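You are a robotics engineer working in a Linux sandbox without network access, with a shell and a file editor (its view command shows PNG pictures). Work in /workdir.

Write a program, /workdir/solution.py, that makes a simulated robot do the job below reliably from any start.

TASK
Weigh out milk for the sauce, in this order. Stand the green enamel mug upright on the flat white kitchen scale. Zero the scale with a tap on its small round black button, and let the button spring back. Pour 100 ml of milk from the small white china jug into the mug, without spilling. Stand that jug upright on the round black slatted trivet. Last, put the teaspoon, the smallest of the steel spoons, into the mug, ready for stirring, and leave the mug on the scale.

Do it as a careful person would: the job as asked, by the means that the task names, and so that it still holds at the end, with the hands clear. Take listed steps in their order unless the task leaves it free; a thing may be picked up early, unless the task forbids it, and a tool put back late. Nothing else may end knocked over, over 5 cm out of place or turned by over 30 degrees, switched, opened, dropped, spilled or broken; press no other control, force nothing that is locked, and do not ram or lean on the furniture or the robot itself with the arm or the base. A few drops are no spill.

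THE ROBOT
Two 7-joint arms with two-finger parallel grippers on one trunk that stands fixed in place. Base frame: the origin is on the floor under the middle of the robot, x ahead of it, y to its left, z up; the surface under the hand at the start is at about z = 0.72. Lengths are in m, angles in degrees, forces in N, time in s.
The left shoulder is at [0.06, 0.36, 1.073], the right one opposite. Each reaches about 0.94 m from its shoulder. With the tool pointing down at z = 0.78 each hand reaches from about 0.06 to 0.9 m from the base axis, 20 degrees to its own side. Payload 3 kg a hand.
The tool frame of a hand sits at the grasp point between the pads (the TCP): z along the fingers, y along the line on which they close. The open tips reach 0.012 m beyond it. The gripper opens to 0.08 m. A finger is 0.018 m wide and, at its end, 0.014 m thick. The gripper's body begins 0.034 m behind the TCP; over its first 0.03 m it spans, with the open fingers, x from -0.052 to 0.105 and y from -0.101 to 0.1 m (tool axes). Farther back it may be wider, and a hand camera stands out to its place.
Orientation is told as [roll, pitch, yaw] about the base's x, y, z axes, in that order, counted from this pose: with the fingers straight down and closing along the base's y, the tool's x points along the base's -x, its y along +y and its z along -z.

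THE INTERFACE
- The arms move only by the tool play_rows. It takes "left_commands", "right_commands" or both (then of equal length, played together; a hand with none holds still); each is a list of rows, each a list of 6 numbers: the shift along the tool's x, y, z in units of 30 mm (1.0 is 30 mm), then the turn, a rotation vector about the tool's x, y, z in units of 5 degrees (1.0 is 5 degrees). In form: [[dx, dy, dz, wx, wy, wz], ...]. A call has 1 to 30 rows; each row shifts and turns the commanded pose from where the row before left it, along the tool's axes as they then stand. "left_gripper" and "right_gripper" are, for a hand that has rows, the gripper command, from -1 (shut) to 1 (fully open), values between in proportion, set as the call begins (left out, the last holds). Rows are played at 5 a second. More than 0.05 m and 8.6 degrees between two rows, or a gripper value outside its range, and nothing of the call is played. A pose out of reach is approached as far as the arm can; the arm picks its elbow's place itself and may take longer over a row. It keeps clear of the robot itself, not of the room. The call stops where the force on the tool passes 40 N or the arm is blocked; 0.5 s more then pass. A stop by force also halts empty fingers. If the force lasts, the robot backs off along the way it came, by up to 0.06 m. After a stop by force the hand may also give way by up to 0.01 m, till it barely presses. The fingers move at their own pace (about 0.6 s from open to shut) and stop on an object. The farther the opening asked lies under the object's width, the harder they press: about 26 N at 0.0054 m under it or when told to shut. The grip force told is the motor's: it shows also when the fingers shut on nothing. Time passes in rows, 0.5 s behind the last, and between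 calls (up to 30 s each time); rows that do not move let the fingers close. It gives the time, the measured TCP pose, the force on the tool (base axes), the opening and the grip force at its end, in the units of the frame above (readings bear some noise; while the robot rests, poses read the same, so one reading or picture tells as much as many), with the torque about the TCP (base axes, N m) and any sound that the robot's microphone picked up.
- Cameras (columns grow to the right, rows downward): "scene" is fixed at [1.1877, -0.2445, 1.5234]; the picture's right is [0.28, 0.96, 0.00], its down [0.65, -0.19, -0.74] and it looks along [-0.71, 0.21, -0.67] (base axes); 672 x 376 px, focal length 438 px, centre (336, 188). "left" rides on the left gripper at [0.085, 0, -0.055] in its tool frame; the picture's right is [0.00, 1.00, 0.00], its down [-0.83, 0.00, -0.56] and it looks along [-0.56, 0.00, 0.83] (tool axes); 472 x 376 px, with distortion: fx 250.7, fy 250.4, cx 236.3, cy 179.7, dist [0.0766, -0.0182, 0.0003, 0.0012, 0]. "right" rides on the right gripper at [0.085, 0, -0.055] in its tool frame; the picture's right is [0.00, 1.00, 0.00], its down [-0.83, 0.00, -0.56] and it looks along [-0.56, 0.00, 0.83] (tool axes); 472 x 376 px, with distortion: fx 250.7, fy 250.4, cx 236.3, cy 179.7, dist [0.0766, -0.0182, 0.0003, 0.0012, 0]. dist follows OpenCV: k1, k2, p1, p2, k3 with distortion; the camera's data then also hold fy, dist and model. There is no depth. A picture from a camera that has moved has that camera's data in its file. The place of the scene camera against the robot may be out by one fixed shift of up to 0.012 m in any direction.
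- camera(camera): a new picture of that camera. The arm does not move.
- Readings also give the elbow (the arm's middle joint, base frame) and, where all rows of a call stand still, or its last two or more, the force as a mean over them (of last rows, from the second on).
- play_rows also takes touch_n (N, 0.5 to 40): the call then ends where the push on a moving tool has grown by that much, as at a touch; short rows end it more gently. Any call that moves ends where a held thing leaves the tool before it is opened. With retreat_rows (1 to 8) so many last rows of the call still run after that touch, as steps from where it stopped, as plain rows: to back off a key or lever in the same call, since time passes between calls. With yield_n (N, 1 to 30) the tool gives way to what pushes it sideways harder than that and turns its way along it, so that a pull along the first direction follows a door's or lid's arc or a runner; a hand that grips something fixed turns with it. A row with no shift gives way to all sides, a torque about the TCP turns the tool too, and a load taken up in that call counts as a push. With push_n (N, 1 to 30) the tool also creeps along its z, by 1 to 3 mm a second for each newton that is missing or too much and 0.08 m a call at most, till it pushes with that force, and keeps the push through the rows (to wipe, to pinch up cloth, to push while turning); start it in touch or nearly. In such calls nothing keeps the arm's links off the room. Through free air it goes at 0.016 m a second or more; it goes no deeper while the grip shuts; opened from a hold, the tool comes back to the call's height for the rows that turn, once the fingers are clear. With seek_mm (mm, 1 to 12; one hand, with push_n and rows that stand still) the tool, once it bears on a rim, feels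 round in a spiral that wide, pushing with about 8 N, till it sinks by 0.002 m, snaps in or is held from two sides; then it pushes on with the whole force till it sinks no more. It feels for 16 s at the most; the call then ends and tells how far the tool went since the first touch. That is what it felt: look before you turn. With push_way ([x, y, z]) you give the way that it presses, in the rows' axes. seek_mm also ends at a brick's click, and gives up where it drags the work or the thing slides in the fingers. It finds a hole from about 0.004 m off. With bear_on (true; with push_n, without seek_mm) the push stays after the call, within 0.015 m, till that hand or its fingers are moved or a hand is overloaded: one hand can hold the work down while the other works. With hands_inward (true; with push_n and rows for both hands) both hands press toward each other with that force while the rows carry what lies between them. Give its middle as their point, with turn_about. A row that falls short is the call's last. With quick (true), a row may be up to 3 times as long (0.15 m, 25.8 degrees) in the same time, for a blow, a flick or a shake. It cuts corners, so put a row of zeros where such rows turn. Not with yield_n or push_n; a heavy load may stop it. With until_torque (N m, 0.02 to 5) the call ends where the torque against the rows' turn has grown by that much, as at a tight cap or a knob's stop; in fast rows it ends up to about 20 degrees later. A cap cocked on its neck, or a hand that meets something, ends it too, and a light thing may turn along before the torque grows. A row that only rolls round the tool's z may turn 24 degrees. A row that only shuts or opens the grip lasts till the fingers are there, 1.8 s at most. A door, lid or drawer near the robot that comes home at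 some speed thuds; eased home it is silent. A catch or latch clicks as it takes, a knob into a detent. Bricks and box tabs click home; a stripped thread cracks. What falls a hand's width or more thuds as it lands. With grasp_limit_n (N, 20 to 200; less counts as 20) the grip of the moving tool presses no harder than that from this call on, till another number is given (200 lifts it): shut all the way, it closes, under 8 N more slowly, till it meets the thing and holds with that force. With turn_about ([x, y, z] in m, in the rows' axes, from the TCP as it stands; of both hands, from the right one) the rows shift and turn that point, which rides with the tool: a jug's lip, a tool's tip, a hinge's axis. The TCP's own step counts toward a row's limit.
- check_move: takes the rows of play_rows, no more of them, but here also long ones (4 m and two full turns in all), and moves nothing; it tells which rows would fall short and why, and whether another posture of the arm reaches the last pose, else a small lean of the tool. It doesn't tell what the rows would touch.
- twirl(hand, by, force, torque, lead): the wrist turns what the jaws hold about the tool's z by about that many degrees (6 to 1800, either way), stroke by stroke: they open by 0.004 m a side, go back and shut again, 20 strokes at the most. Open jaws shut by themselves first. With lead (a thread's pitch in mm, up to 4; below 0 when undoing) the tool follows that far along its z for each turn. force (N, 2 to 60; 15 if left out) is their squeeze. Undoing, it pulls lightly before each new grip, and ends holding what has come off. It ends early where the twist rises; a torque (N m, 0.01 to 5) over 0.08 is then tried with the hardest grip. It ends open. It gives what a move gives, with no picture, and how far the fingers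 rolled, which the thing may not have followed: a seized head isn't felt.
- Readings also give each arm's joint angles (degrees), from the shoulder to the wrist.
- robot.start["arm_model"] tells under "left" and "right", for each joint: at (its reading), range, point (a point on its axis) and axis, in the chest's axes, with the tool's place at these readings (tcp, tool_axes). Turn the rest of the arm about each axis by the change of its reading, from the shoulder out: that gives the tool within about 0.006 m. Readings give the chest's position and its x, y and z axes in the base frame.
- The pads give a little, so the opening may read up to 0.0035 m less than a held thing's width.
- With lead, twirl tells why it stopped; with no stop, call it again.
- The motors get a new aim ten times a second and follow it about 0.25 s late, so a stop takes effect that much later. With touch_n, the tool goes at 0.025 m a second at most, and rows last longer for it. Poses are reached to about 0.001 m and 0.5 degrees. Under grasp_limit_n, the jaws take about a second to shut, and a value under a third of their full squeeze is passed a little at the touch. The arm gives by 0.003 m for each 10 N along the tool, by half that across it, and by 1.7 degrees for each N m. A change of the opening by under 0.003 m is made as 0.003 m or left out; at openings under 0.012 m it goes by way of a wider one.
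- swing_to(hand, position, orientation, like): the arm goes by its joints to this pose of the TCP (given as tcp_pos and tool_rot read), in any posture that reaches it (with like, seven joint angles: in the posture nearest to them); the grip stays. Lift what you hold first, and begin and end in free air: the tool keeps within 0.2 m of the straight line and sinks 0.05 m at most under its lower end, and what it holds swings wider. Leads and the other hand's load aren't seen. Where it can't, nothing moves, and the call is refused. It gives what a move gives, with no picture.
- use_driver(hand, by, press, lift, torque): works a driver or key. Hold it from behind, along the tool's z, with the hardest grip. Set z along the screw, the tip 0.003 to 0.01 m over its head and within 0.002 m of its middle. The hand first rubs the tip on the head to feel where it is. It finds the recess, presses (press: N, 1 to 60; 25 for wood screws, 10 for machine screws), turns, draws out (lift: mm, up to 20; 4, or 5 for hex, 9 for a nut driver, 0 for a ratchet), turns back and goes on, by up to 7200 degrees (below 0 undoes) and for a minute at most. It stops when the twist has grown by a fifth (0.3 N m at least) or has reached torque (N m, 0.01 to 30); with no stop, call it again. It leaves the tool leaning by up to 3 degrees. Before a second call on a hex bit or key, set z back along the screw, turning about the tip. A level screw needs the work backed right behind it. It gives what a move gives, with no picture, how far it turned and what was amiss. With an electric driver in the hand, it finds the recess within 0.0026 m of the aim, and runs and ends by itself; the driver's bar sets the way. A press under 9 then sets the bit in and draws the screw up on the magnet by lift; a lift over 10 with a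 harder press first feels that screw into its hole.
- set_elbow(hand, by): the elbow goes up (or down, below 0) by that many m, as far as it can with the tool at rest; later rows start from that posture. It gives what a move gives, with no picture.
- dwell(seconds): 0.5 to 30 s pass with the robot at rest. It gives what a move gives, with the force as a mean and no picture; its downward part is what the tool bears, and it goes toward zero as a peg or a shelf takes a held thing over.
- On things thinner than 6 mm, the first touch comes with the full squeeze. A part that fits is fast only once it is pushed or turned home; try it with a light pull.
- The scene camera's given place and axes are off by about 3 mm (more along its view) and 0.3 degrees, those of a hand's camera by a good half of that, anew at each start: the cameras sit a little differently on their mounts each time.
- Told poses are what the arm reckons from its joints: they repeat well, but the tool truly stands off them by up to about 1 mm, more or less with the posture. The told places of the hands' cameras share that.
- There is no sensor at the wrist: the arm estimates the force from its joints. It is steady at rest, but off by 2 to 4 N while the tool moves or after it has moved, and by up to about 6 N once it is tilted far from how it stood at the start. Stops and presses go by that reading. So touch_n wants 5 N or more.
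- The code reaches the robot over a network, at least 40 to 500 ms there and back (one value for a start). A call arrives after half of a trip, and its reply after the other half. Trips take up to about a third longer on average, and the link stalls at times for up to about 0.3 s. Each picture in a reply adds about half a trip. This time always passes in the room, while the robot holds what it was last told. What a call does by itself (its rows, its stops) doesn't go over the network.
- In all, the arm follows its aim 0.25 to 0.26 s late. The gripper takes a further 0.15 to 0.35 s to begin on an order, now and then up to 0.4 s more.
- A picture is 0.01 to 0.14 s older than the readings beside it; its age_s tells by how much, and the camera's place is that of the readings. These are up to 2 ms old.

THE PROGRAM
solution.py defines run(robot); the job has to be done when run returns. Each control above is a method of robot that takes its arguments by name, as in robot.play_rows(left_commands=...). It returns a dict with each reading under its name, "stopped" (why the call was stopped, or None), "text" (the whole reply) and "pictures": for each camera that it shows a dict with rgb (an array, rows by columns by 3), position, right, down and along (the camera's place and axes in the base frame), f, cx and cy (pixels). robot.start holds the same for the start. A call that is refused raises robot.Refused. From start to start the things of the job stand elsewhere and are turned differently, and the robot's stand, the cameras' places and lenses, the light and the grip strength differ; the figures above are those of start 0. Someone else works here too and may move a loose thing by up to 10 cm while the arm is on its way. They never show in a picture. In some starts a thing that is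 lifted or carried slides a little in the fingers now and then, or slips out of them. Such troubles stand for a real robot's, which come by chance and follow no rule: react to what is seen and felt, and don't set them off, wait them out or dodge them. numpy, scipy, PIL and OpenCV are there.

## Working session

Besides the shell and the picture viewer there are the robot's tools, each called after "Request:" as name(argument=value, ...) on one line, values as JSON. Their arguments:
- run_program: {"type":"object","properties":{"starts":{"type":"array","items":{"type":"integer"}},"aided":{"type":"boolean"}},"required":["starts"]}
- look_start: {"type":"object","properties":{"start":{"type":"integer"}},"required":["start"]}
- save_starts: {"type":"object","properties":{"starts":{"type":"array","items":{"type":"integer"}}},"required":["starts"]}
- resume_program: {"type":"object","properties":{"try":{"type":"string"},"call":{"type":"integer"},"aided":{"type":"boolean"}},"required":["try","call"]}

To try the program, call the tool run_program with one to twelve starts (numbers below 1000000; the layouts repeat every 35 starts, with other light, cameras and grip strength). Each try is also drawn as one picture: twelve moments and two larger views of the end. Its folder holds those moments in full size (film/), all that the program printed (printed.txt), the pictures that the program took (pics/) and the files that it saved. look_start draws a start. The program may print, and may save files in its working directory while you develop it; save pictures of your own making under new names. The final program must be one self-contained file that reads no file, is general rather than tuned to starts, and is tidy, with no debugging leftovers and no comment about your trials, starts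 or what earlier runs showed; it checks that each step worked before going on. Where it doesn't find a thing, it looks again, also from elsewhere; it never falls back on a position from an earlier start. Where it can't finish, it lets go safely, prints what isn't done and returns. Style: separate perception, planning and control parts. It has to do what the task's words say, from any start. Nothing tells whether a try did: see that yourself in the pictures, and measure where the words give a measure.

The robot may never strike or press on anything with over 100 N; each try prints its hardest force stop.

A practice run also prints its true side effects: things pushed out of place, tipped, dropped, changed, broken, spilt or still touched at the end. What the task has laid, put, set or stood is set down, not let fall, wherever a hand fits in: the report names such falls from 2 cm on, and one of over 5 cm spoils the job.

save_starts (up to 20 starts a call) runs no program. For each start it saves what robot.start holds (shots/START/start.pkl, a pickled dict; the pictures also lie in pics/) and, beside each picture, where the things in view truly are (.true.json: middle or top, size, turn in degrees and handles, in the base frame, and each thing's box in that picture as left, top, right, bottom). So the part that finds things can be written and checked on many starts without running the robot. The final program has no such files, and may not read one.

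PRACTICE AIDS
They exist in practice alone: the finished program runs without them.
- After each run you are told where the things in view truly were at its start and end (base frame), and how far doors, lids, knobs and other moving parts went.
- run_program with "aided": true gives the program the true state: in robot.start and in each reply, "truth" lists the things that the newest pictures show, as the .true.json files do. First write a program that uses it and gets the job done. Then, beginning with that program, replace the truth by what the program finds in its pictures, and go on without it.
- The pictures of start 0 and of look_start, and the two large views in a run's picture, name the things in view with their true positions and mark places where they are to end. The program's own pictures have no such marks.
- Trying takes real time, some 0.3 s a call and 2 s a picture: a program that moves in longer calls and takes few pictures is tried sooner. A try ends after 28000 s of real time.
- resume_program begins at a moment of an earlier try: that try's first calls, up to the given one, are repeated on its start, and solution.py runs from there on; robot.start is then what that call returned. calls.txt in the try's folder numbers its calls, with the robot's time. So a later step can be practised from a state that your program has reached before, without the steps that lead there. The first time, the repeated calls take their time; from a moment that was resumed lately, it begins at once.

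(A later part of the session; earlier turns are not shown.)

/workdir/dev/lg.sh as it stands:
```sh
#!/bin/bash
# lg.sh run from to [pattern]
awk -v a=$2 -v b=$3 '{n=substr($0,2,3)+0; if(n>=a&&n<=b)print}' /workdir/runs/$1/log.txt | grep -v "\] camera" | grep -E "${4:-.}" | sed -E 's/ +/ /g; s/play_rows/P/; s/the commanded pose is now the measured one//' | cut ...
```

Request:
run_program(starts=[70,71,74,77,79,80,81,82,83,84,86,88], aided=true)

```text
start 70: the program ran to its end; ended at 494 s after 234 calls; force stops 0; side effects: none; picture: runs/017_start70/film.png
truly, at the start (base frame, m): enamel mug middle [0.486, 0.269, 0.76], turned -173.0 degrees; kitchen scale pan top [0.793, 0.095, 0.738], turned -90.0 degrees; kitchen scale tare button middle [0.689, 0.04, 0.739], slid to -0.0 (shut 0.0, open 0.002); milk jug middle [0.439, 0.046, 0.77], turned -140.0 degrees; trivet top [0.566, -0.355, 0.738], turned 111.0 degrees; teaspoon middle [0.486, 0.389, 0.727], turned -141.0 degrees; groundnut bowl middle [0.725, -0.1, 0.754], turned 180.0 degrees; trivet middle [0.566, -0.355, 0.729], turned 111.0 degrees; ladle middle [0.81, 0.35, 0.764], turned 180.0 degrees
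truly, at the end (base frame, m): enamel mug middle [0.783, 0.108, 0.778], turned 120.0 degrees; kitchen scale pan top [0.793, 0.095, 0.738], turned -90.0 degrees; kitchen scale tare button middle [0.689, 0.04, 0.739], slid to -0.0 (shut 0.0, open 0.002); milk jug middle [0.584, -0.351, 0.788], turned 0.0 degrees; teaspoon middle [0.799, 0.104, 0.794], turned -140.0 degrees
truly, parts that move: kitchen scale tare button slides from 0 (shut) to 2 (open) mm: -0 at the start, -0 to -0 on the way, -0 at the end; dial turns from 0 (shut) to 355 (open) degrees: 0 at the start, 0 to 0 on the way, 0 at the end
[193] Trying again: the spoon slipped out.
left: [] milk 103 t 493.4 calls 234 cpu 113

start 71: the program ran to its end; ended at 387 s after 203 calls; force stops 0; side effects: none; picture: runs/017_start71/film.png
truly, at the start (base frame, m): enamel mug middle [0.288, 0.118, 0.76], turned -169.0 degrees; kitchen scale pan top [0.643, 0.095, 0.738], turned -90.0 degrees; kitchen scale tare button middle [0.539, 0.04, 0.739], slid to -0.0 (shut 0.0, open 0.002); milk jug middle [0.317, -0.043, 0.77], turned 20.0 degrees; trivet top [0.367, -0.466, 0.738], turned 143.0 degrees; teaspoon middle [0.423, 0.247, 0.727], turned -112.0 degrees; ladle middle [0.66, 0.35, 0.764], turned 180.0 degrees; serving spoon middle [0.66, 0.25, 0.731], turned 180.0 degrees; groundnut bowl middle [0.575, -0.1, 0.754], turned 180.0 degrees; kitchen scale middle [0.625, 0.095, 0.729], turned -90.0 degrees; mortar middle [0.725, -0.125, 0.765], turned 180.0 degrees; salt dish middle [0.685, -0.27, 0.743], turned 180.0 degrees
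truly, at the end (base frame, m): enamel mug middle [0.629, 0.106, 0.778], turned 121.0 degrees; kitchen scale pan top [0.643, 0.095, 0.738], turned -90.0 degrees; kitchen scale tare button middle [0.539, 0.04, 0.739], slid to -0.0 (shut 0.0, open 0.002); milk jug middle [0.382, -0.47, 0.788], turned -20.0 degrees; trivet top [0.367, -0.466, 0.738], turned 143.0 degrees; teaspoon middle [0.642, 0.105, 0.794], turned -120.0 degrees; trivet middle [0.367, -0.466, 0.729], turned 143.0 degrees
truly, parts that move: kitchen scale tare button slides from 0 (shut) to 2 (open) mm: -0 at the start, -0 to -0 on the way, -0 at the end; dial turns from 0 (shut) to 355 (open) degrees: 0 at the start, 0 to 0 on the way, 0 at the end; front left ring knob turns from 0 (shut) to 160 (open) degrees: 0 at the start, 0 to 0 on the way, 0 at the end
left: [] milk 104 t 386.9 calls 203 cpu 84

start 74: the program ran to its end; ended at 432 s after 231 calls; force stops 0; side effects: none; picture: runs/017_start74/film.png
truly, at the start (base frame, m): enamel mug middle [0.251, 0.006, 0.76], turned 102.0 degrees; kitchen scale pan top [0.643, 0.145, 0.738], turned -90.0 degrees; kitchen scale tare button middle [0.539, 0.09, 0.739], slid to -0.0 (shut 0.0, open 0.002); milk jug middle [0.399, -0.056, 0.77], turned -11.0 degrees; trivet top [0.405, -0.33, 0.738], turned -53.0 degrees; teaspoon middle [0.271, 0.421, 0.727], turned -111.0 degrees; ladle middle [0.66, 0.4, 0.764], turned 180.0 degrees; serving spoon middle [0.66, 0.3, 0.731], turned 180.0 degrees; kitchen scale middle [0.625, 0.145, 0.729], turned -90.0 degrees; groundnut bowl middle [0.575, -0.05, 0.754], turned 180.0 degrees; salt dish middle [0.685, -0.22, 0.743], turned 180.0 degrees; mortar middle [0.725,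 -0.075, 0.765], turned 180.0 degrees; trivet middle [0.405, -0.33, 0.729], turned -53.0 degrees; bowl of boiled managu middle [0.655, -0.4, 0.76], turned 180.0 degrees; pestle middle [0.775, 0.13, 0.739], turned -85.0 degrees
truly, at the end (base frame, m): enamel mug middle [0.63, 0.156, 0.778], turned 111.0 degrees; kitchen scale pan top [0.643, 0.145, 0.738], turned -90.0 degrees; kitchen scale tare button middle [0.539, 0.09, 0.739], slid to -0.0 (shut 0.0, open 0.002); milk jug middle [0.42, -0.33, 0.788], turned 0.0 degrees; teaspoon middle [0.58, 0.145, 0.799], turned -179.0 degrees; trivet middle [0.405, -0.33, 0.729], turned -53.0 degrees; ladle middle [0.66, 0.4, 0.764], turned 180.0 degrees
truly, parts that move: kitchen scale tare button slides from 0 (shut) to 2 (open) mm: -0 at the start, -0 to -0 on the way, -0 at the end; dial turns from 0 (shut) to 355 (open) degrees: 0 at the start, 0 to 0 on the way, 0 at the end
left: [] milk 104 t 432.3 calls 231 cpu 103

start 77: the program ran to its end; ended at 539 s after 242 calls; force stops 0; side effects: none; picture: runs/017_start77/film.png
truly, at the start (base frame, m): enamel mug middle [0.262, 0.084, 0.76], turned 88.0 degrees; kitchen scale pan top [0.643, 0.145, 0.738], turned -90.0 degrees; kitchen scale tare button middle [0.539, 0.09, 0.739], slid to -0.0 (shut 0.0, open 0.002); milk jug middle [0.355, -0.067, 0.77], turned 80.0 degrees; trivet top [0.356, -0.38, 0.738], turned 114.0 degrees; teaspoon middle [0.436, 0.289, 0.727], turned -10.0 degrees; salt dish middle [0.685, -0.22, 0.743], turned 180.0 degrees; bowl of boiled managu middle [0.655, -0.4, 0.76], turned 180.0 degrees; mortar middle [0.725, -0.075, 0.765], turned 180.0 degrees; groundnut bowl middle [0.575, -0.05,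 0.754], turned 180.0 degrees; ladle middle [0.66, 0.4, 0.764], turned 180.0 degrees; lid middle [0.835, -0.465, 0.823], turned -100.0 degrees; serving spoon middle [0.66, 0.3, 0.731], turned 180.0 degrees; kitchen scale middle [0.625, 0.145, 0.729], turned -90.0 degrees; groundnut paste jar middle [0.835, -0.465, 0.775], turned -100.0 degrees; trivet middle [0.356, -0.38, 0.729], turned 114.0 degrees
truly, at the end (base frame, m): enamel mug middle [0.63, 0.159, 0.778], turned 115.0 degrees; kitchen scale pan top [0.643, 0.145, 0.738], turned -90.0 degrees; kitchen scale tare button middle [0.539, 0.09, 0.739], slid to -0.0 (shut 0.0, open 0.002); milk jug middle [0.369, -0.373, 0.788], turned 20.0 degrees; trivet top [0.356, -0.38, 0.738], turned 114.0 degrees; teaspoon middle [0.625, 0.154, 0.794], turned -41.0 degrees; trivet middle [0.356, -0.38, 0.729], turned 114.0 degrees; ladle middle [0.66, 0.4, 0.764], turned 180.0 degrees
truly, parts that move: kitchen scale tare button slides from 0 (shut) to 2 (open) mm: -0 at the start, -0 to -0 on the way, -0 at the end; left table drawer slides from 0 (shut) to 320 (open) mm: 0 at the start, 0 to 0 on the way, 0 at the end; dial turns from 0 (shut) to 355 (open) degrees: 0 at the start, 0 to 0 on the way, 0 at the end; front left ring knob turns from 0 (shut) to 160 (open) degrees: 0 at the start, 0 to 0 on the way, 0 at the end; back left ring knob turns from 0 (shut) to 160 (open) degrees: 0 at the start, 0 to 0 on the way, 0 at the end
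[173] Trying again: the jug slipped out.
left: [] milk 105 t 538.7 calls 242 cpu 150

start 79: the program ran to its end; ended at 331 s after 197 calls; force stops 0; side effects: none; picture: runs/017_start79/film.png
truly, at the start (base frame, m): enamel mug middle [0.426, -0.058, 0.76], turned 77.0 degrees; kitchen scale pan top [0.743, 0.045, 0.738], turned -90.0 degrees; kitchen scale tare button middle [0.639, -0.01, 0.739], slid to -0.0 (shut 0.0, open 0.002); milk jug middle [0.462, -0.18, 0.77], turned 180.0 degrees; trivet top [0.391, -0.339, 0.738], turned -84.0 degrees; teaspoon middle [0.38, 0.344, 0.727], turned 127.0 degrees; groundnut bowl middle [0.675, -0.15, 0.754], turned 180.0 degrees; salt dish middle [0.785, -0.32, 0.743], turned 180.0 degrees; mortar middle [0.825, -0.175, 0.765], turned 180.0 degrees; ladle middle [0.76, 0.3, 0.764], turned 180.0 degrees; bowl of boiled managu middle [0.755, -0.5, 0.76], turned 180.0 degrees; serving spoon middle [0.76, 0.2, 0.731], turned 180.0 degrees; trivet middle [0.391, -0.339, 0.729], turned -84.0 degrees
truly, at the end (base frame, m): enamel mug middle [0.73, 0.058, 0.778], turned 118.0 degrees; kitchen scale pan top [0.743, 0.045, 0.738], turned -90.0 degrees; kitchen scale tare button middle [0.639, -0.01, 0.739], slid to -0.0 (shut 0.0, open 0.002); milk jug middle [0.409, -0.339, 0.788], turned 1.0 degrees; teaspoon middle [0.743, 0.033, 0.794], turned 120.0 degrees; trivet middle [0.391, -0.339, 0.729], turned -84.0 degrees
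truly, parts that move: kitchen scale tare button slides from 0 (shut) to 2 (open) mm: -0 at the start, -0 to -0 on the way, -0 at the end; dial turns from 0 (shut) to 355 (open) degrees: 0 at the start, 0 to 0 on the way, 0 at the end
left: [] milk 103 t 331.4 calls 197 cpu 79

start 80: the program ran to its end; ended at 357 s after 187 calls; force stops 0; side effects: none; picture: runs/017_start80/film.png
truly, at the start (base frame, m): enamel mug middle [0.412, 0.151, 0.76], turned -144.0 degrees; kitchen scale pan top [0.643, 0.145, 0.738], turned -90.0 degrees; kitchen scale tare button middle [0.539, 0.09, 0.739], slid to -0.0 (shut 0.0, open 0.002); milk jug middle [0.407, -0.053, 0.77], turned 129.0 degrees; trivet top [0.401, -0.274, 0.738], turned 136.0 degrees; teaspoon middle [0.338, 0.5, 0.727], turned 119.0 degrees; mortar middle [0.725, -0.075, 0.765], turned 180.0 degrees; groundnut bowl middle [0.575, -0.05, 0.754], turned 180.0 degrees; salt dish middle [0.685, -0.22, 0.743], turned 180.0 degrees; ladle middle [0.66, 0.4, 0.764], turned 180.0 degrees; serving spoon middle [0.66, 0.3, 0.731], turned 180.0 degrees; bowl of boiled managu middle [0.655, -0.4, 0.76], turned 180.0 degrees; trivet middle [0.401, -0.274, 0.729], turned 136.0 degrees; kitchen scale middle [0.625, 0.145, 0.729], turned -90.0 degrees
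truly, at the end (base frame, m): enamel mug middle [0.631, 0.159, 0.778], turned 111.0 degrees; kitchen scale pan top [0.643, 0.145, 0.738], turned -90.0 degrees; kitchen scale tare button middle [0.539, 0.09, 0.739], slid to -0.0 (shut 0.0, open 0.002); milk jug middle [0.42, -0.273, 0.788], turned 0.0 degrees; trivet top [0.401, -0.274, 0.738], turned 136.0 degrees; teaspoon middle [0.648, 0.143, 0.794], turned -177.0 degrees; trivet middle [0.401, -0.274, 0.729], turned 136.0 degrees; ladle middle [0.66, 0.4, 0.764], turned 180.0 degrees
truly, parts that move: kitchen scale tare button slides from 0 (shut) to 2 (open) mm: -0 at the start, -0 to -0 on the way, -0 at the end; dial turns from 0 (shut) to 355 (open) degrees: 0 at the start, 0 to 0 on the way, 0 at the end; front left ring knob turns from 0 (shut) to 160 (open) degrees: 0 at the start, 0 to 0 on the way, 0 at the end
left: [] milk 101 t 356.5 calls 187 cpu 76

start 81: the program ran to its end; ended at 440 s after 194 calls; force stops 0; side effects: none; picture: runs/017_start81/film.png
truly, at the start (base frame, m): enamel mug middle [0.307, 0.062, 0.76], turned -26.0 degrees; kitchen scale pan top [0.643, 0.095, 0.738], turned -90.0 degrees; kitchen scale tare button middle [0.539, 0.04, 0.739], slid to -0.0 (shut 0.0, open 0.002); milk jug middle [0.283, -0.307, 0.77], turned 79.0 degrees; trivet top [0.44, -0.31, 0.738], turned 180.0 degrees; teaspoon middle [0.418, 0.213, 0.727], turned -58.0 degrees; serving spoon middle [0.66, 0.25, 0.731], turned 180.0 degrees; ladle middle [0.66, 0.35, 0.764], turned 180.0 degrees; kitchen scale middle [0.625, 0.095, 0.729], turned -90.0 degrees; groundnut bowl middle [0.575, -0.1, 0.754], turned 180.0 degrees; trivet middle [0.44, -0.31, 0.729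], turned 180.0 degrees; pestle middle [0.775, 0.08, 0.739], turned -85.0 degrees; utensil crock middle [0.9, 0.22, 0.8], turned 180.0 degrees; salt dish middle [0.685, -0.27, 0.743], turned 180.0 degrees; mortar middle [0.725, -0.125, 0.765], turned 180.0 degrees
truly, at the end (base frame, m): enamel mug middle [0.63, 0.111, 0.778], turned 116.0 degrees; kitchen scale pan top [0.643, 0.095, 0.738], turned -90.0 degrees; kitchen scale tare button middle [0.539, 0.04, 0.739], slid to -0.0 (shut 0.0, open 0.002); milk jug middle [0.456, -0.311, 0.788], turned 0.0 degrees; teaspoon middle [0.626, 0.111, 0.795], turned -60.0 degrees; trivet middle [0.44, -0.31, 0.729], turned 180.0 degrees
truly, parts that move: kitchen scale tare button slides from 0 (shut) to 2 (open) mm: -0 at the start, -0 to -0 on the way, -0 at the end; dial turns from 0 (shut) to 355 (open) degrees: 0 at the start, 0 to 0 on the way, 0 at the end
left: [] milk 103 t 439.5 calls 194 cpu 94

start 82: the program ran to its end; ended at 490 s after 269 calls; force stops 0; side effects: none; picture: runs/017_start82/film.png
truly, at the start (base frame, m): enamel mug middle [0.392, 0.177, 0.76], turned 156.0 degrees; kitchen scale pan top [0.693, 0.095, 0.738], turned -90.0 degrees; kitchen scale tare button middle [0.589, 0.04, 0.739], slid to -0.0 (shut 0.0, open 0.002); milk jug middle [0.389, 0.015, 0.77], turned 42.0 degrees; trivet top [0.397, -0.405, 0.738], turned 99.0 degrees; teaspoon middle [0.426, 0.4, 0.727], turned -5.0 degrees; ladle middle [0.71, 0.35, 0.764], turned 180.0 degrees; mortar middle [0.775, -0.125, 0.765], turned 180.0 degrees; groundnut bowl middle [0.625, -0.1, 0.754], turned 180.0 degrees; salt dish middle [0.735, -0.27, 0.743], turned 180.0 degrees; serving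 spoon middle [0.71, 0.25, 0.731], turned 180.0 degrees; bowl of boiled managu middle [0.705, -0.45, 0.76], turned 180.0 degrees
truly, at the end (base frame, m): enamel mug middle [0.689, 0.109, 0.778], turned 106.0 degrees; kitchen scale pan top [0.693, 0.095, 0.738], turned -90.0 degrees; kitchen scale tare button middle [0.589, 0.04, 0.739], slid to -0.0 (shut 0.0, open 0.002); milk jug middle [0.412, -0.4, 0.788], turned 20.0 degrees; trivet top [0.397, -0.405, 0.738], turned 99.0 degrees; teaspoon middle [0.683, 0.105, 0.796], turned -71.0 degrees; trivet middle [0.397, -0.405, 0.729], turned 99.0 degrees
truly, parts that move: kitchen scale tare button slides from 0 (shut) to 2 (open) mm: -0 at the start, -0 to -0 on the way, -0 at the end; dial turns from 0 (shut) to 355 (open) degrees: 0 at the start, 0 to 0 on the way, 0 at the end
[173] Trying again: the spoon is not in view.
[225] Trying again: the spoon slipped out.
left: [] milk 101 t 490.0 calls 269 cpu 123

start 83: the program ran to its end; ended at 503 s after 269 calls; force stops 0; side effects: none; picture: runs/017_start83/film.png
truly, at the start (base frame, m): enamel mug middle [0.424, 0.352, 0.76], turned -174.0 degrees; kitchen scale pan top [0.643, 0.145, 0.738], turned -90.0 degrees; kitchen scale tare button middle [0.539, 0.09, 0.739], slid to -0.0 (shut 0.0, open 0.002); milk jug middle [0.56, -0.231, 0.77], turned 179.0 degrees; trivet top [0.375, -0.261, 0.738], turned 168.0 degrees; teaspoon middle [0.396, 0.122, 0.727], turned 130.0 degrees; groundnut bowl middle [0.575, -0.05, 0.754], turned 180.0 degrees; trivet middle [0.375, -0.261, 0.729], turned 168.0 degrees; ladle middle [0.66, 0.4, 0.764], turned 180.0 degrees; serving spoon middle [0.66, 0.3, 0.731], turned 180.0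 degrees; mortar middle [0.725, -0.075, 0.765], turned 180.0 degrees; kitchen scale middle [0.625, 0.145, 0.729], turned -90.0 degrees
truly, at the end (base frame, m): enamel mug middle [0.629, 0.157, 0.778], turned 119.0 degrees; kitchen scale pan top [0.643, 0.145, 0.738], turned -90.0 degrees; kitchen scale tare button middle [0.539, 0.09, 0.739], slid to -0.0 (shut 0.0, open 0.002); milk jug middle [0.391, -0.254, 0.788], turned 20.0 degrees; teaspoon middle [0.642, 0.132, 0.794], turned 122.0 degrees; trivet middle [0.375, -0.261, 0.729], turned 168.0 degrees; ladle middle [0.66, 0.4, 0.764], turned 180.0 degrees
truly, parts that move: kitchen scale tare button slides from 0 (shut) to 2 (open) mm: -0 at the start, -0 to -0 on the way, -0 at the end; front left ring knob turns from 0 (shut) to 160 (open) degrees: 0 at the start, 0 to 0 on the way, 0 at the end; back left ring knob turns from 0 (shut) to 160 (open) degrees: 0 at the start, 0 to 0 on the way, 0 at the end; dial turns from 0 (shut) to 355 (open) degrees: 0 at the start, 0 to 0 on the way, 0 at the end
[75] Trying again: the scale is not where it was.
[102] Trying again: the scale is not where it was.
left: [] milk 102 t 502.9 calls 269 cpu 138

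start 84: the program ran to its end; ended at 375 s after 194 calls; force stops 0; side effects: none; picture: runs/017_start84/film.png
truly, at the start (base frame, m): enamel mug middle [0.293, 0.13, 0.76], turned 148.0 degrees; kitchen scale pan top [0.643, 0.195, 0.738], turned -90.0 degrees; kitchen scale tare button middle [0.539, 0.14, 0.739], slid to -0.0 (shut 0.0, open 0.002); milk jug middle [0.376, -0.157, 0.77], turned -107.0 degrees; trivet top [0.4, -0.387, 0.738], turned 39.0 degrees; teaspoon middle [0.389, 0.412, 0.727], turned -137.0 degrees; ladle middle [0.66, 0.45, 0.764], turned 180.0 degrees; serving spoon middle [0.66, 0.35, 0.731], turned 180.0 degrees; groundnut bowl middle [0.575, 0.0, 0.754], turned 180.0 degrees; kitchen scale middle [0.625, 0.195, 0.729], turned -90.0 degrees; utensil crock middle [0.9, 0.32, 0.8], turned 180.0 degrees; pestle middle [0.775, 0.18, 0.739], turned -85.0 degrees
truly, at the end (base frame, m): enamel mug middle [0.627, 0.207, 0.778], turned 124.0 degrees; kitchen scale pan top [0.643, 0.195, 0.738], turned -90.0 degrees; kitchen scale tare button middle [0.539, 0.14, 0.739], slid to -0.0 (shut 0.0, open 0.002); milk jug middle [0.403, -0.403, 0.788], turned -80.0 degrees; teaspoon middle [0.645, 0.205, 0.794], turned -140.0 degrees; trivet middle [0.4, -0.387, 0.729], turned 39.0 degrees; ladle middle [0.66, 0.45, 0.764], turned 180.0 degrees
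truly, parts that move: kitchen scale tare button slides from 0 (shut) to 2 (open) mm: -0 at the start, -0 to -0 on the way, -0 at the end; front left ring knob turns from 0 (shut) to 160 (open) degrees: 0 at the start, 0 to 0 on the way, 0 at the end; dial turns from 0 (shut) to 355 (open) degrees: 0 at the start, 0 to 0 on the way, 0 at the end; back left ring knob turns from 0 (shut) to 160 (open) degrees: 0 at the start, 0 to 0 on the way, 0 at the end
left: [] milk 102 t 374.7 calls 194 cpu 77

start 86: the program ran to its end; ended at 411 s after 220 calls; force stops 0; side effects: none; picture: runs/017_start86/film.png
truly, at the start (base frame, m): enamel mug middle [0.499, 0.316, 0.76], turned 90.0 degrees; kitchen scale pan top [0.693, 0.095, 0.738], turned -90.0 degrees; kitchen scale tare button middle [0.589, 0.04, 0.739], slid to -0.0 (shut 0.0, open 0.002); milk jug middle [0.295, -0.074, 0.77], turned 92.0 degrees; trivet top [0.432, -0.394, 0.738], turned -179.0 degrees; teaspoon middle [0.368, 0.289, 0.727], turned -83.0 degrees; ladle middle [0.71, 0.35, 0.764], turned 180.0 degrees; groundnut bowl middle [0.625, -0.1, 0.754], turned 180.0 degrees; mortar middle [0.775, -0.125, 0.765], turned 180.0 degrees; salt dish middle [0.735, -0.27, 0.743], turned 180.0 degrees; serving spoon middle [0.71, 0.25, 0.731], turned 180.0 degrees
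truly, at the end (base frame, m): enamel mug middle [0.68, 0.108, 0.778], turned 115.0 degrees; kitchen scale pan top [0.693, 0.095, 0.738], turned -90.0 degrees; kitchen scale tare button middle [0.589, 0.04, 0.739], slid to -0.0 (shut 0.0, open 0.002); milk jug middle [0.442, -0.383, 0.788], turned 41.0 degrees; trivet top [0.432, -0.394, 0.738], turned -179.0 degrees; teaspoon middle [0.679, 0.106, 0.794], turned -59.0 degrees; trivet middle [0.432, -0.394, 0.729], turned -179.0 degrees
truly, parts that move: kitchen scale tare button slides from 0 (shut) to 2 (open) mm: -0 at the start, -0 to -0 on the way, -0 at the end; dial turns from 0 (shut) to 355 (open) degrees: 0 at the start, 0 to 0 on the way, 0 at the end; front left ring knob turns from 0 (shut) to 160 (open) degrees: 0 at the start, 0 to 0 on the way, 0 at the end
left: [] milk 101 t 411.4 calls 220 cpu 106

start 88: the program ran to its end; ended at 717 s after 324 calls; force stops 0; side effects: none; picture: runs/017_start88/film.png
truly, at the start (base frame, m): enamel mug middle [0.335, 0.111, 0.76], turned 10.0 degrees; kitchen scale pan top [0.693, 0.145, 0.738], turned -90.0 degrees; kitchen scale tare button middle [0.589, 0.09, 0.739], slid to -0.0 (shut 0.0, open 0.002); milk jug middle [0.438, -0.024, 0.77], turned 116.0 degrees; trivet top [0.393, -0.294, 0.738], turned -39.0 degrees; teaspoon middle [0.385, 0.442, 0.727], turned -26.0 degrees; groundnut bowl middle [0.625, -0.05, 0.754], turned 180.0 degrees; ladle middle [0.71, 0.4, 0.764], turned 180.0 degrees; serving spoon middle [0.71, 0.3, 0.731], turned 180.0 degrees; mortar middle [0.775, -0.075, 0.765], turned 180.0 degrees; salt dish middle [0.735, -0.22, 0.743], turned 180.0 degrees
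truly, at the end (base frame, m): enamel mug middle [0.682, 0.161, 0.778], turned 111.0 degrees; kitchen scale pan top [0.693, 0.145, 0.738], turned -90.0 degrees; kitchen scale tare button middle [0.589, 0.09, 0.739], slid to -0.0 (shut 0.0, open 0.002); milk jug middle [0.413, -0.292, 0.788], turned 0.0 degrees; trivet top [0.393, -0.294, 0.738], turned -39.0 degrees; teaspoon middle [0.639, 0.25, 0.741], turned -75.0 degrees; trivet middle [0.393, -0.294, 0.729], turned -39.0 degrees
truly, parts that move: kitchen scale tare button slides from 0 (shut) to 2 (open) mm: -0 at the start, -0 to -0 on the way, -0 at the end; dial turns from 0 (shut) to 355 (open) degrees: 0 at the start, 0 to 0 on the way, 0 at the end; back left ring knob turns from 0 (shut) to 160 (open) degrees: 0 at the start, 0 to 0 on the way, 0 at the end
[17] Trying again: the mug is not where it was.
[204] Trying again: the spoon slipped out.
[231] Trying again: the spoon slipped out.
[255] Trying again: the spoon slipped out.
[284] Trying again: the spoon slipped out.
[324] Stopped: cannot find the spoon. Not done: put the teaspoon into the mug; see that all is in place.
left: ['put the teaspoon into the mug', 'see that all is in place'] milk 103 t 716.5 calls 324 cpu 156
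```

```bash
cd /workdir/dev && python chk.py 017 2>&1 | cut -c1-250 | head -120
```

```text
017_start70 READ None,140,0,3,13,25,38,52,67,84,94,99,102,103,127 | 50:see scale 0.56 1mm 0d; 189:STOP  stopped in row 21 (left hand): the held thing left the tool; 189:short [-0.2707  0.034  -0.0978  0.3    30.9    -0.5   ]
017_start71 READ None,140,0,None,0,3,14,24,38,52,68,83,93,98,100,103,104,128 | 52:see scale 0.55 1mm 0d
017_start74 READ None,140,0,3,14,25,38,52,68,82,94,99,102,104,128 | 54:inpl mug True 0.3/0.15/0.47; 206:slid spoon 26mm 16d; 210:slid spoon 7mm 31d; 217:inpl mug True 0.39/0.1/0.94
017_start77 READ None,140,0,3,14,25,38,52,68,84,93,99,103,105,129 | 31:inpl scale True 0.99/0.97/0.23; 159:cost 9.7; 169:STOP  stopped in row 5 (right hand): the held thing left the tool; 169:short [-0.0003 -0.     -0.0232 -0.4     0.2     0.2725]; 1
017_start79 READ None,140,0,3,12,23,35,50,65,81,91,97,101,103,127 | 47:see scale 0.61 5mm 0d; 64:see scale 0.61 5mm 0d; 190:see scale 0.61 5mm 0d
017_start80 READ None,140,0,3,14,25,39,54,70,85,94,100,101,125 | 
017_start81 READ None,140,0,4,14,27,41,55,71,86,96,100,102,103,127 | 101:inpl mug True 0.4/0.13/0.48; 104:inpl mug True 0.41/0.14/0.48; 122:inpl mug True 0.41/0.28/0.25; 125:inpl mug True 0.33/0.17/0.21; 128:inpl mug True 0.32/0.15/0.19; 131:inpl mug
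017_start82 READ None,140,0,2,11,21,34,48,63,79,90,96,100,101,125 | 22:slid mug 16mm 3d; 26:slid mug 7mm 3d; 86:inpl mug True 0.39/0.15/0.58; 104:inpl mug True 0.41/0.15/0.57; 107:inpl mug True 0.39/0.16/0.56; 110:inpl mug True 0.38/0.18/0.55; 173:se
017_start83 READ None,140,0,3,12,22,35,49,65,80,90,96,98,100,102,127 | 12:see mug 0.22 765mm 165d; 18:see mug 0.08 624mm 19d; 75:see scale 0.7 4mm 179d
017_start84 READ None,140,0,3,15,26,40,55,70,85,95,99,101,102,126 | 167:see spoon 0.56 2mm 0d
017_start86 READ None,140,0,5,15,26,40,55,71,84,94,99,101,125 | 50:see scale 0.56 1mm 0d; 93:slid jug 3mm 1d; 121:inpl mug True 0.39/0.26/0.25; 124:inpl mug True 0.41/0.24/0.2; 144:slid jug 3mm 1d
017_start88 READ None,140,0,5,15,26,40,55,71,85,95,99,102,103 | 176:slid spoon 9mm 18d; 200:STOP  stopped in row 5 (left hand): the held thing left the tool;; 200:short [-0.3159 -0.0982 -0.166   0.1    48.9    -0.9   ]; 227:STOP  stopped in row 9 (le
```

View /workdir/runs/017_start74/film.png

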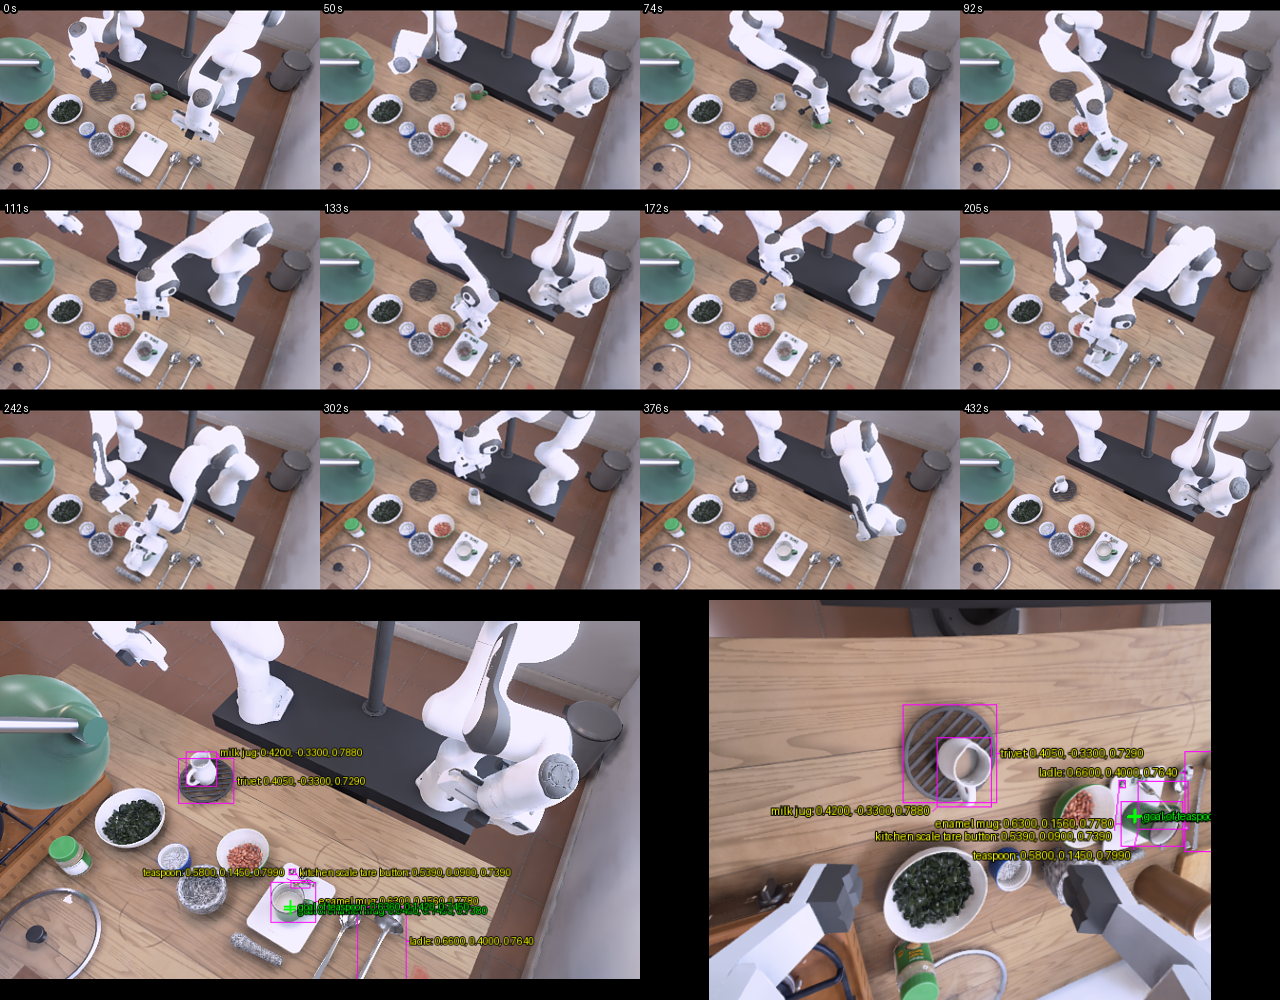

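```bash
cd /workdir && W=230 dev/lg.sh 017_start74 192 226
```

```text
[192 366.6] SEE spoon 0.9 [ 0.2698 0.4204 0.72 0. -0. -110.5737] err [-1.2 -0.6 0. ] [0. 0. 0.4] tilt 0
[193 369.8] P left 10 {'touch_n': 8} -> [0.286, 0.4666, 0.7355, 0.3, 30.1, 69.7] w 0.0281 g 0.0 F [-2.1, 0.2, 1.9] q [40, 44, -57, 155, 75, 63, -21] 
[194 371.7] P left 4 {'left_gripper': -1.0} -> [0.2863, 0.4662, 0.7356, 0.3, 30.1, 69.7] w 0.008 g 45.5 F [-2.0, 0.3, 2.5] q [40, 44, -57, 155, 75, 62, -21] 
[195 371.7] HOLD spoon 0.84 [ -0.0496 -0. 0.014 0. 32.5865 -180. ] err [-1.9 -0.6 -0.5] [-0.3 2.5 -0.5] tilt 0
[196 373.8] P left 5 {} -> [0.2862, 0.4662, 0.7552, 0.3, 30.1, 69.7] w 0.008 g 44.7 F [-1.0, 0.3, 1.6] q [43, 40, -62, 157, 71, 62, -18] 
[197 373.8] HOLD spoon 0.98 [ -0.0496 -0. 0.014 0. 32.5865 -180. ] err [-2. -0.6 -0.9] [-0.3 2.5 -0.5] tilt 0
[198 376.3] P left 6 {} -> [0.2866, 0.4664, 0.785, 0.3, 30.1, 69.7] w 0.008 g 44.8 F [-1.9, 1.0, 0.8] q [50, 36, -72, 159, 65, 63, -15] 
[199 376.3] HOLD spoon 1.01 [ -0.0496 -0. 0.014 0. 32.5865 -180. ] err [-1.6 -0.4 -0.1] [-0.3 2.5 -0.5] tilt 0
[200 381.4] P left 20 {} -> [0.4876, 0.3124, 0.8707, 0.1, 4.1, 37.0] w 0.008 g 45.3 F [-0.5, 1.0, 0.2] q [93, 42, -83, 144, 61, 54, 0] 
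[201 386.1] P left 20 {} -> [0.6855, 0.1412, 0.9382, -0.1, -25.9, 0.2] w 0.008 g 45.6 F [-1.1, 3.4, -0.6] q [84, 50, -68, 114, 67, 34, -19] 
[202 386.1] HOLD spoon 0.48 [ -0.0592 -0. 0.0125 -0. 60.5337 180. ] err [25.3 0.1 51.3] [ 1.4 86.4 1.6] tilt 60
[203 387.6] P left 2 {} -> [0.6859, 0.1415, 0.9351, 0.0, -25.8, 0.2] w 0.008 g 44.3 F [-0.3, 3.6, 0.9] q [84, 51, -68, 114, 67, 33, -19] 
[204 387.6] HOLD spoon 0.5 [ -0.0604 -0. 0.014 0. 60.5184 -180. ] err [27. 0.5 50. ] [-0. 86.3 0.2] tilt 60
[205 390.3] P left 7 {} -> [0.6854, 0.1412, 0.9665, 0.0, -25.8, 0.2] w 0.008 g 44.9 F [-0.1, 3.0, -1.5] q [86, 50, -72, 114, 64, 36, -17] 
[206 390.3] HOLD spoon 0.55 [ -0.0756 -0. 0.0134 0. 48.5967 -180. ] err [ 9. 0.2 34.1] [-0. 74.4 0.2] tilt 60
[207 392.2] P left 3 {} -> [0.6856, 0.1417, 0.9766, 0.0, -25.8, 0.2] w 0.008 g 45.0 F [-0.7, 2.4, -0.8] q [87, 49, -73, 114, 63, 37, -17] 
[208 392.2] HOLD spoon 0.7 [ -0.0756 -0. 0.0134 0. 48.5967 -180. ] err [ 9.2 0.7 34.2] [-0. 74.4 0.2] tilt 60
[209 394.3] P left 5 {} -> [0.6999, 0.1418, 0.96, 0.0, -9.8, 0.0] w 0.008 g 44.6 F [-1.0, 0.5, 0.2] q [76, 50, -69, 101, 54, 57, -11] 
[210 394.3] HOLD spoon 0.59 [ -0.0692 -0. 0.0167 -0. 79.2367 180. ] err [44.4 0.8 24.6] [-0. 89. -0.] tilt 44
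[211 396.5] P left 5 {} -> [0.7, 0.1418, 0.9764, 0.0, -9.9, 0.0] w 0.008 g 44.9 F [-0.5, 1.6, -1.5] q [76, 50, -71, 101, 53, 59, -10] 
[212 396.5] HOLD spoon 0.7 [ -0.0692 -0. 0.0167 -0. 79.2367 180. ] err [44.6 0.8 25. ] [-0. 89.1 -0. ] tilt 45
[213 399.0] P left 7 {} -> [0.693, 0.1414, 0.9564, 0.1, 21.1, 0.2] w 0.008 g 45.0 F [0.3, -2.0, 1.2] q [51, 57, -58, 68, 46, 99, -2] 
[214 399.0] HOLD spoon 0.2 [ -0.0692 -0. 0.0167 -0. 79.2367 180. ] err [ 23.6 0.4 -24.1] [-0.2 58.1 0. ] tilt 14
[215 400.5] P left 2 {} -> [0.6932, 0.1417, 0.9535, 0.1, 21.0, 0.2] w 0.008 g 44.6 F [0.6, -2.6, 1.6] q [51, 57, -58, 69, 46, 98, -2] 
[216 400.5] HOLD spoon 0.23 [ -0.0692 -0. 0.0167 -0. 79.2367 180. ] err [ 24. 0.7 -24.1] [-0.2 58.2 0. ] tilt 14
[217 400.5] INPLACE mug True [0.39 0.1 0.94] err [-4.1 0.3 0. ] [ 0. 0. -3.3] tilt 0
[218 406.5] P left 21 {'touch_n': 6} -> [0.671, 0.1413, 0.8625, 0.1, 21.0, 0.2] w 0.008 g 44.8 F [-0.3, -1.5, 1.5] q [56, 61, -57, 79, 50, 89, -6] 
[219 408.4] P left 4 {'left_gripper': -0.4} -> [0.671, 0.1413, 0.8624, 0.1, 21.0, 0.2] w 0.0239 g 0.2 F [-0.2, -1.6, 1.9] q [56, 61, -57, 79, 50, 89, -6] 
[220 411.5] P left 12 {} -> [0.6833, 0.1418, 0.9597, 0.1, 21.0, 0.2] w 0.0239 g 0.0 F [0.0, -2.3, -1.3] q [54, 56, -60, 72, 46, 98, -3] 
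[221 413.1] P left 4 {} -> [0.6835, 0.1417, 0.9998, 0.0, 21.0, 0.2] w 0.0239 g 0.0 F [-1.3, -1.0, 1.3] q [53, 53, -60, 69, 44, 102, -2] 
[222 416.5] swing_to left 0 {} -> [0.516, 0.138, 0.9997, 0.0, -17.9, 3.4] w 0.0239 g 0.1 F [-0.8, 2.6, -1.1] q [0, -8, 27, 143, -11, 29, 40] 
[222 416.5] PLAN left 1.0 of 12 [ -2. -8. 29. 143. -11. 29. 40.]
[223 418.2] P left 5 {'left_gripper': 1.0} -> [0.5151, 0.1387, 0.9002, 0.1, -17.8, 3.3] w 0.0802 g 0.1 F [0.1, 1.8, -0.7] q [-2, 7, 25, 144, -39, 17, 62] 
[224 418.2] SEE scale 0.67 [ 0.627 0.1438 0.72 0. -0. -0.3031] err [ 2. -1.2 0. ] [ 0. 0. -0.3] tilt 0
[224 418.2] SEE mug 0.67 [ 0.6316 0.1415 0.738 0. -0. 107.3693] err [-4.1 0.4 0. ] [ 0. 0. -3.6] tilt 0
[224 418.2] READ 128
[224 418.2] PRINT Done: put the teaspoon into the mug
[225 422.6] P left 7 {} -> [0.5161, 0.1383, 1.0009, 0.1, -17.8, 3.3] w 0.0802 g 0.0 F [-0.3, 2.1, -1.2] q [-1, -8, 28, 143, -11, 29, 40] 
[226 425.0] swing_to left 0 {} -> [0.3594, 0.4498, 1.1301, -20.3, 14.0, 0.1] w 0.0802 g 0.2 F [-0.4, -0.5, -0.9] q [-8, -32, -15, 139, 7, 92, -17] 
```

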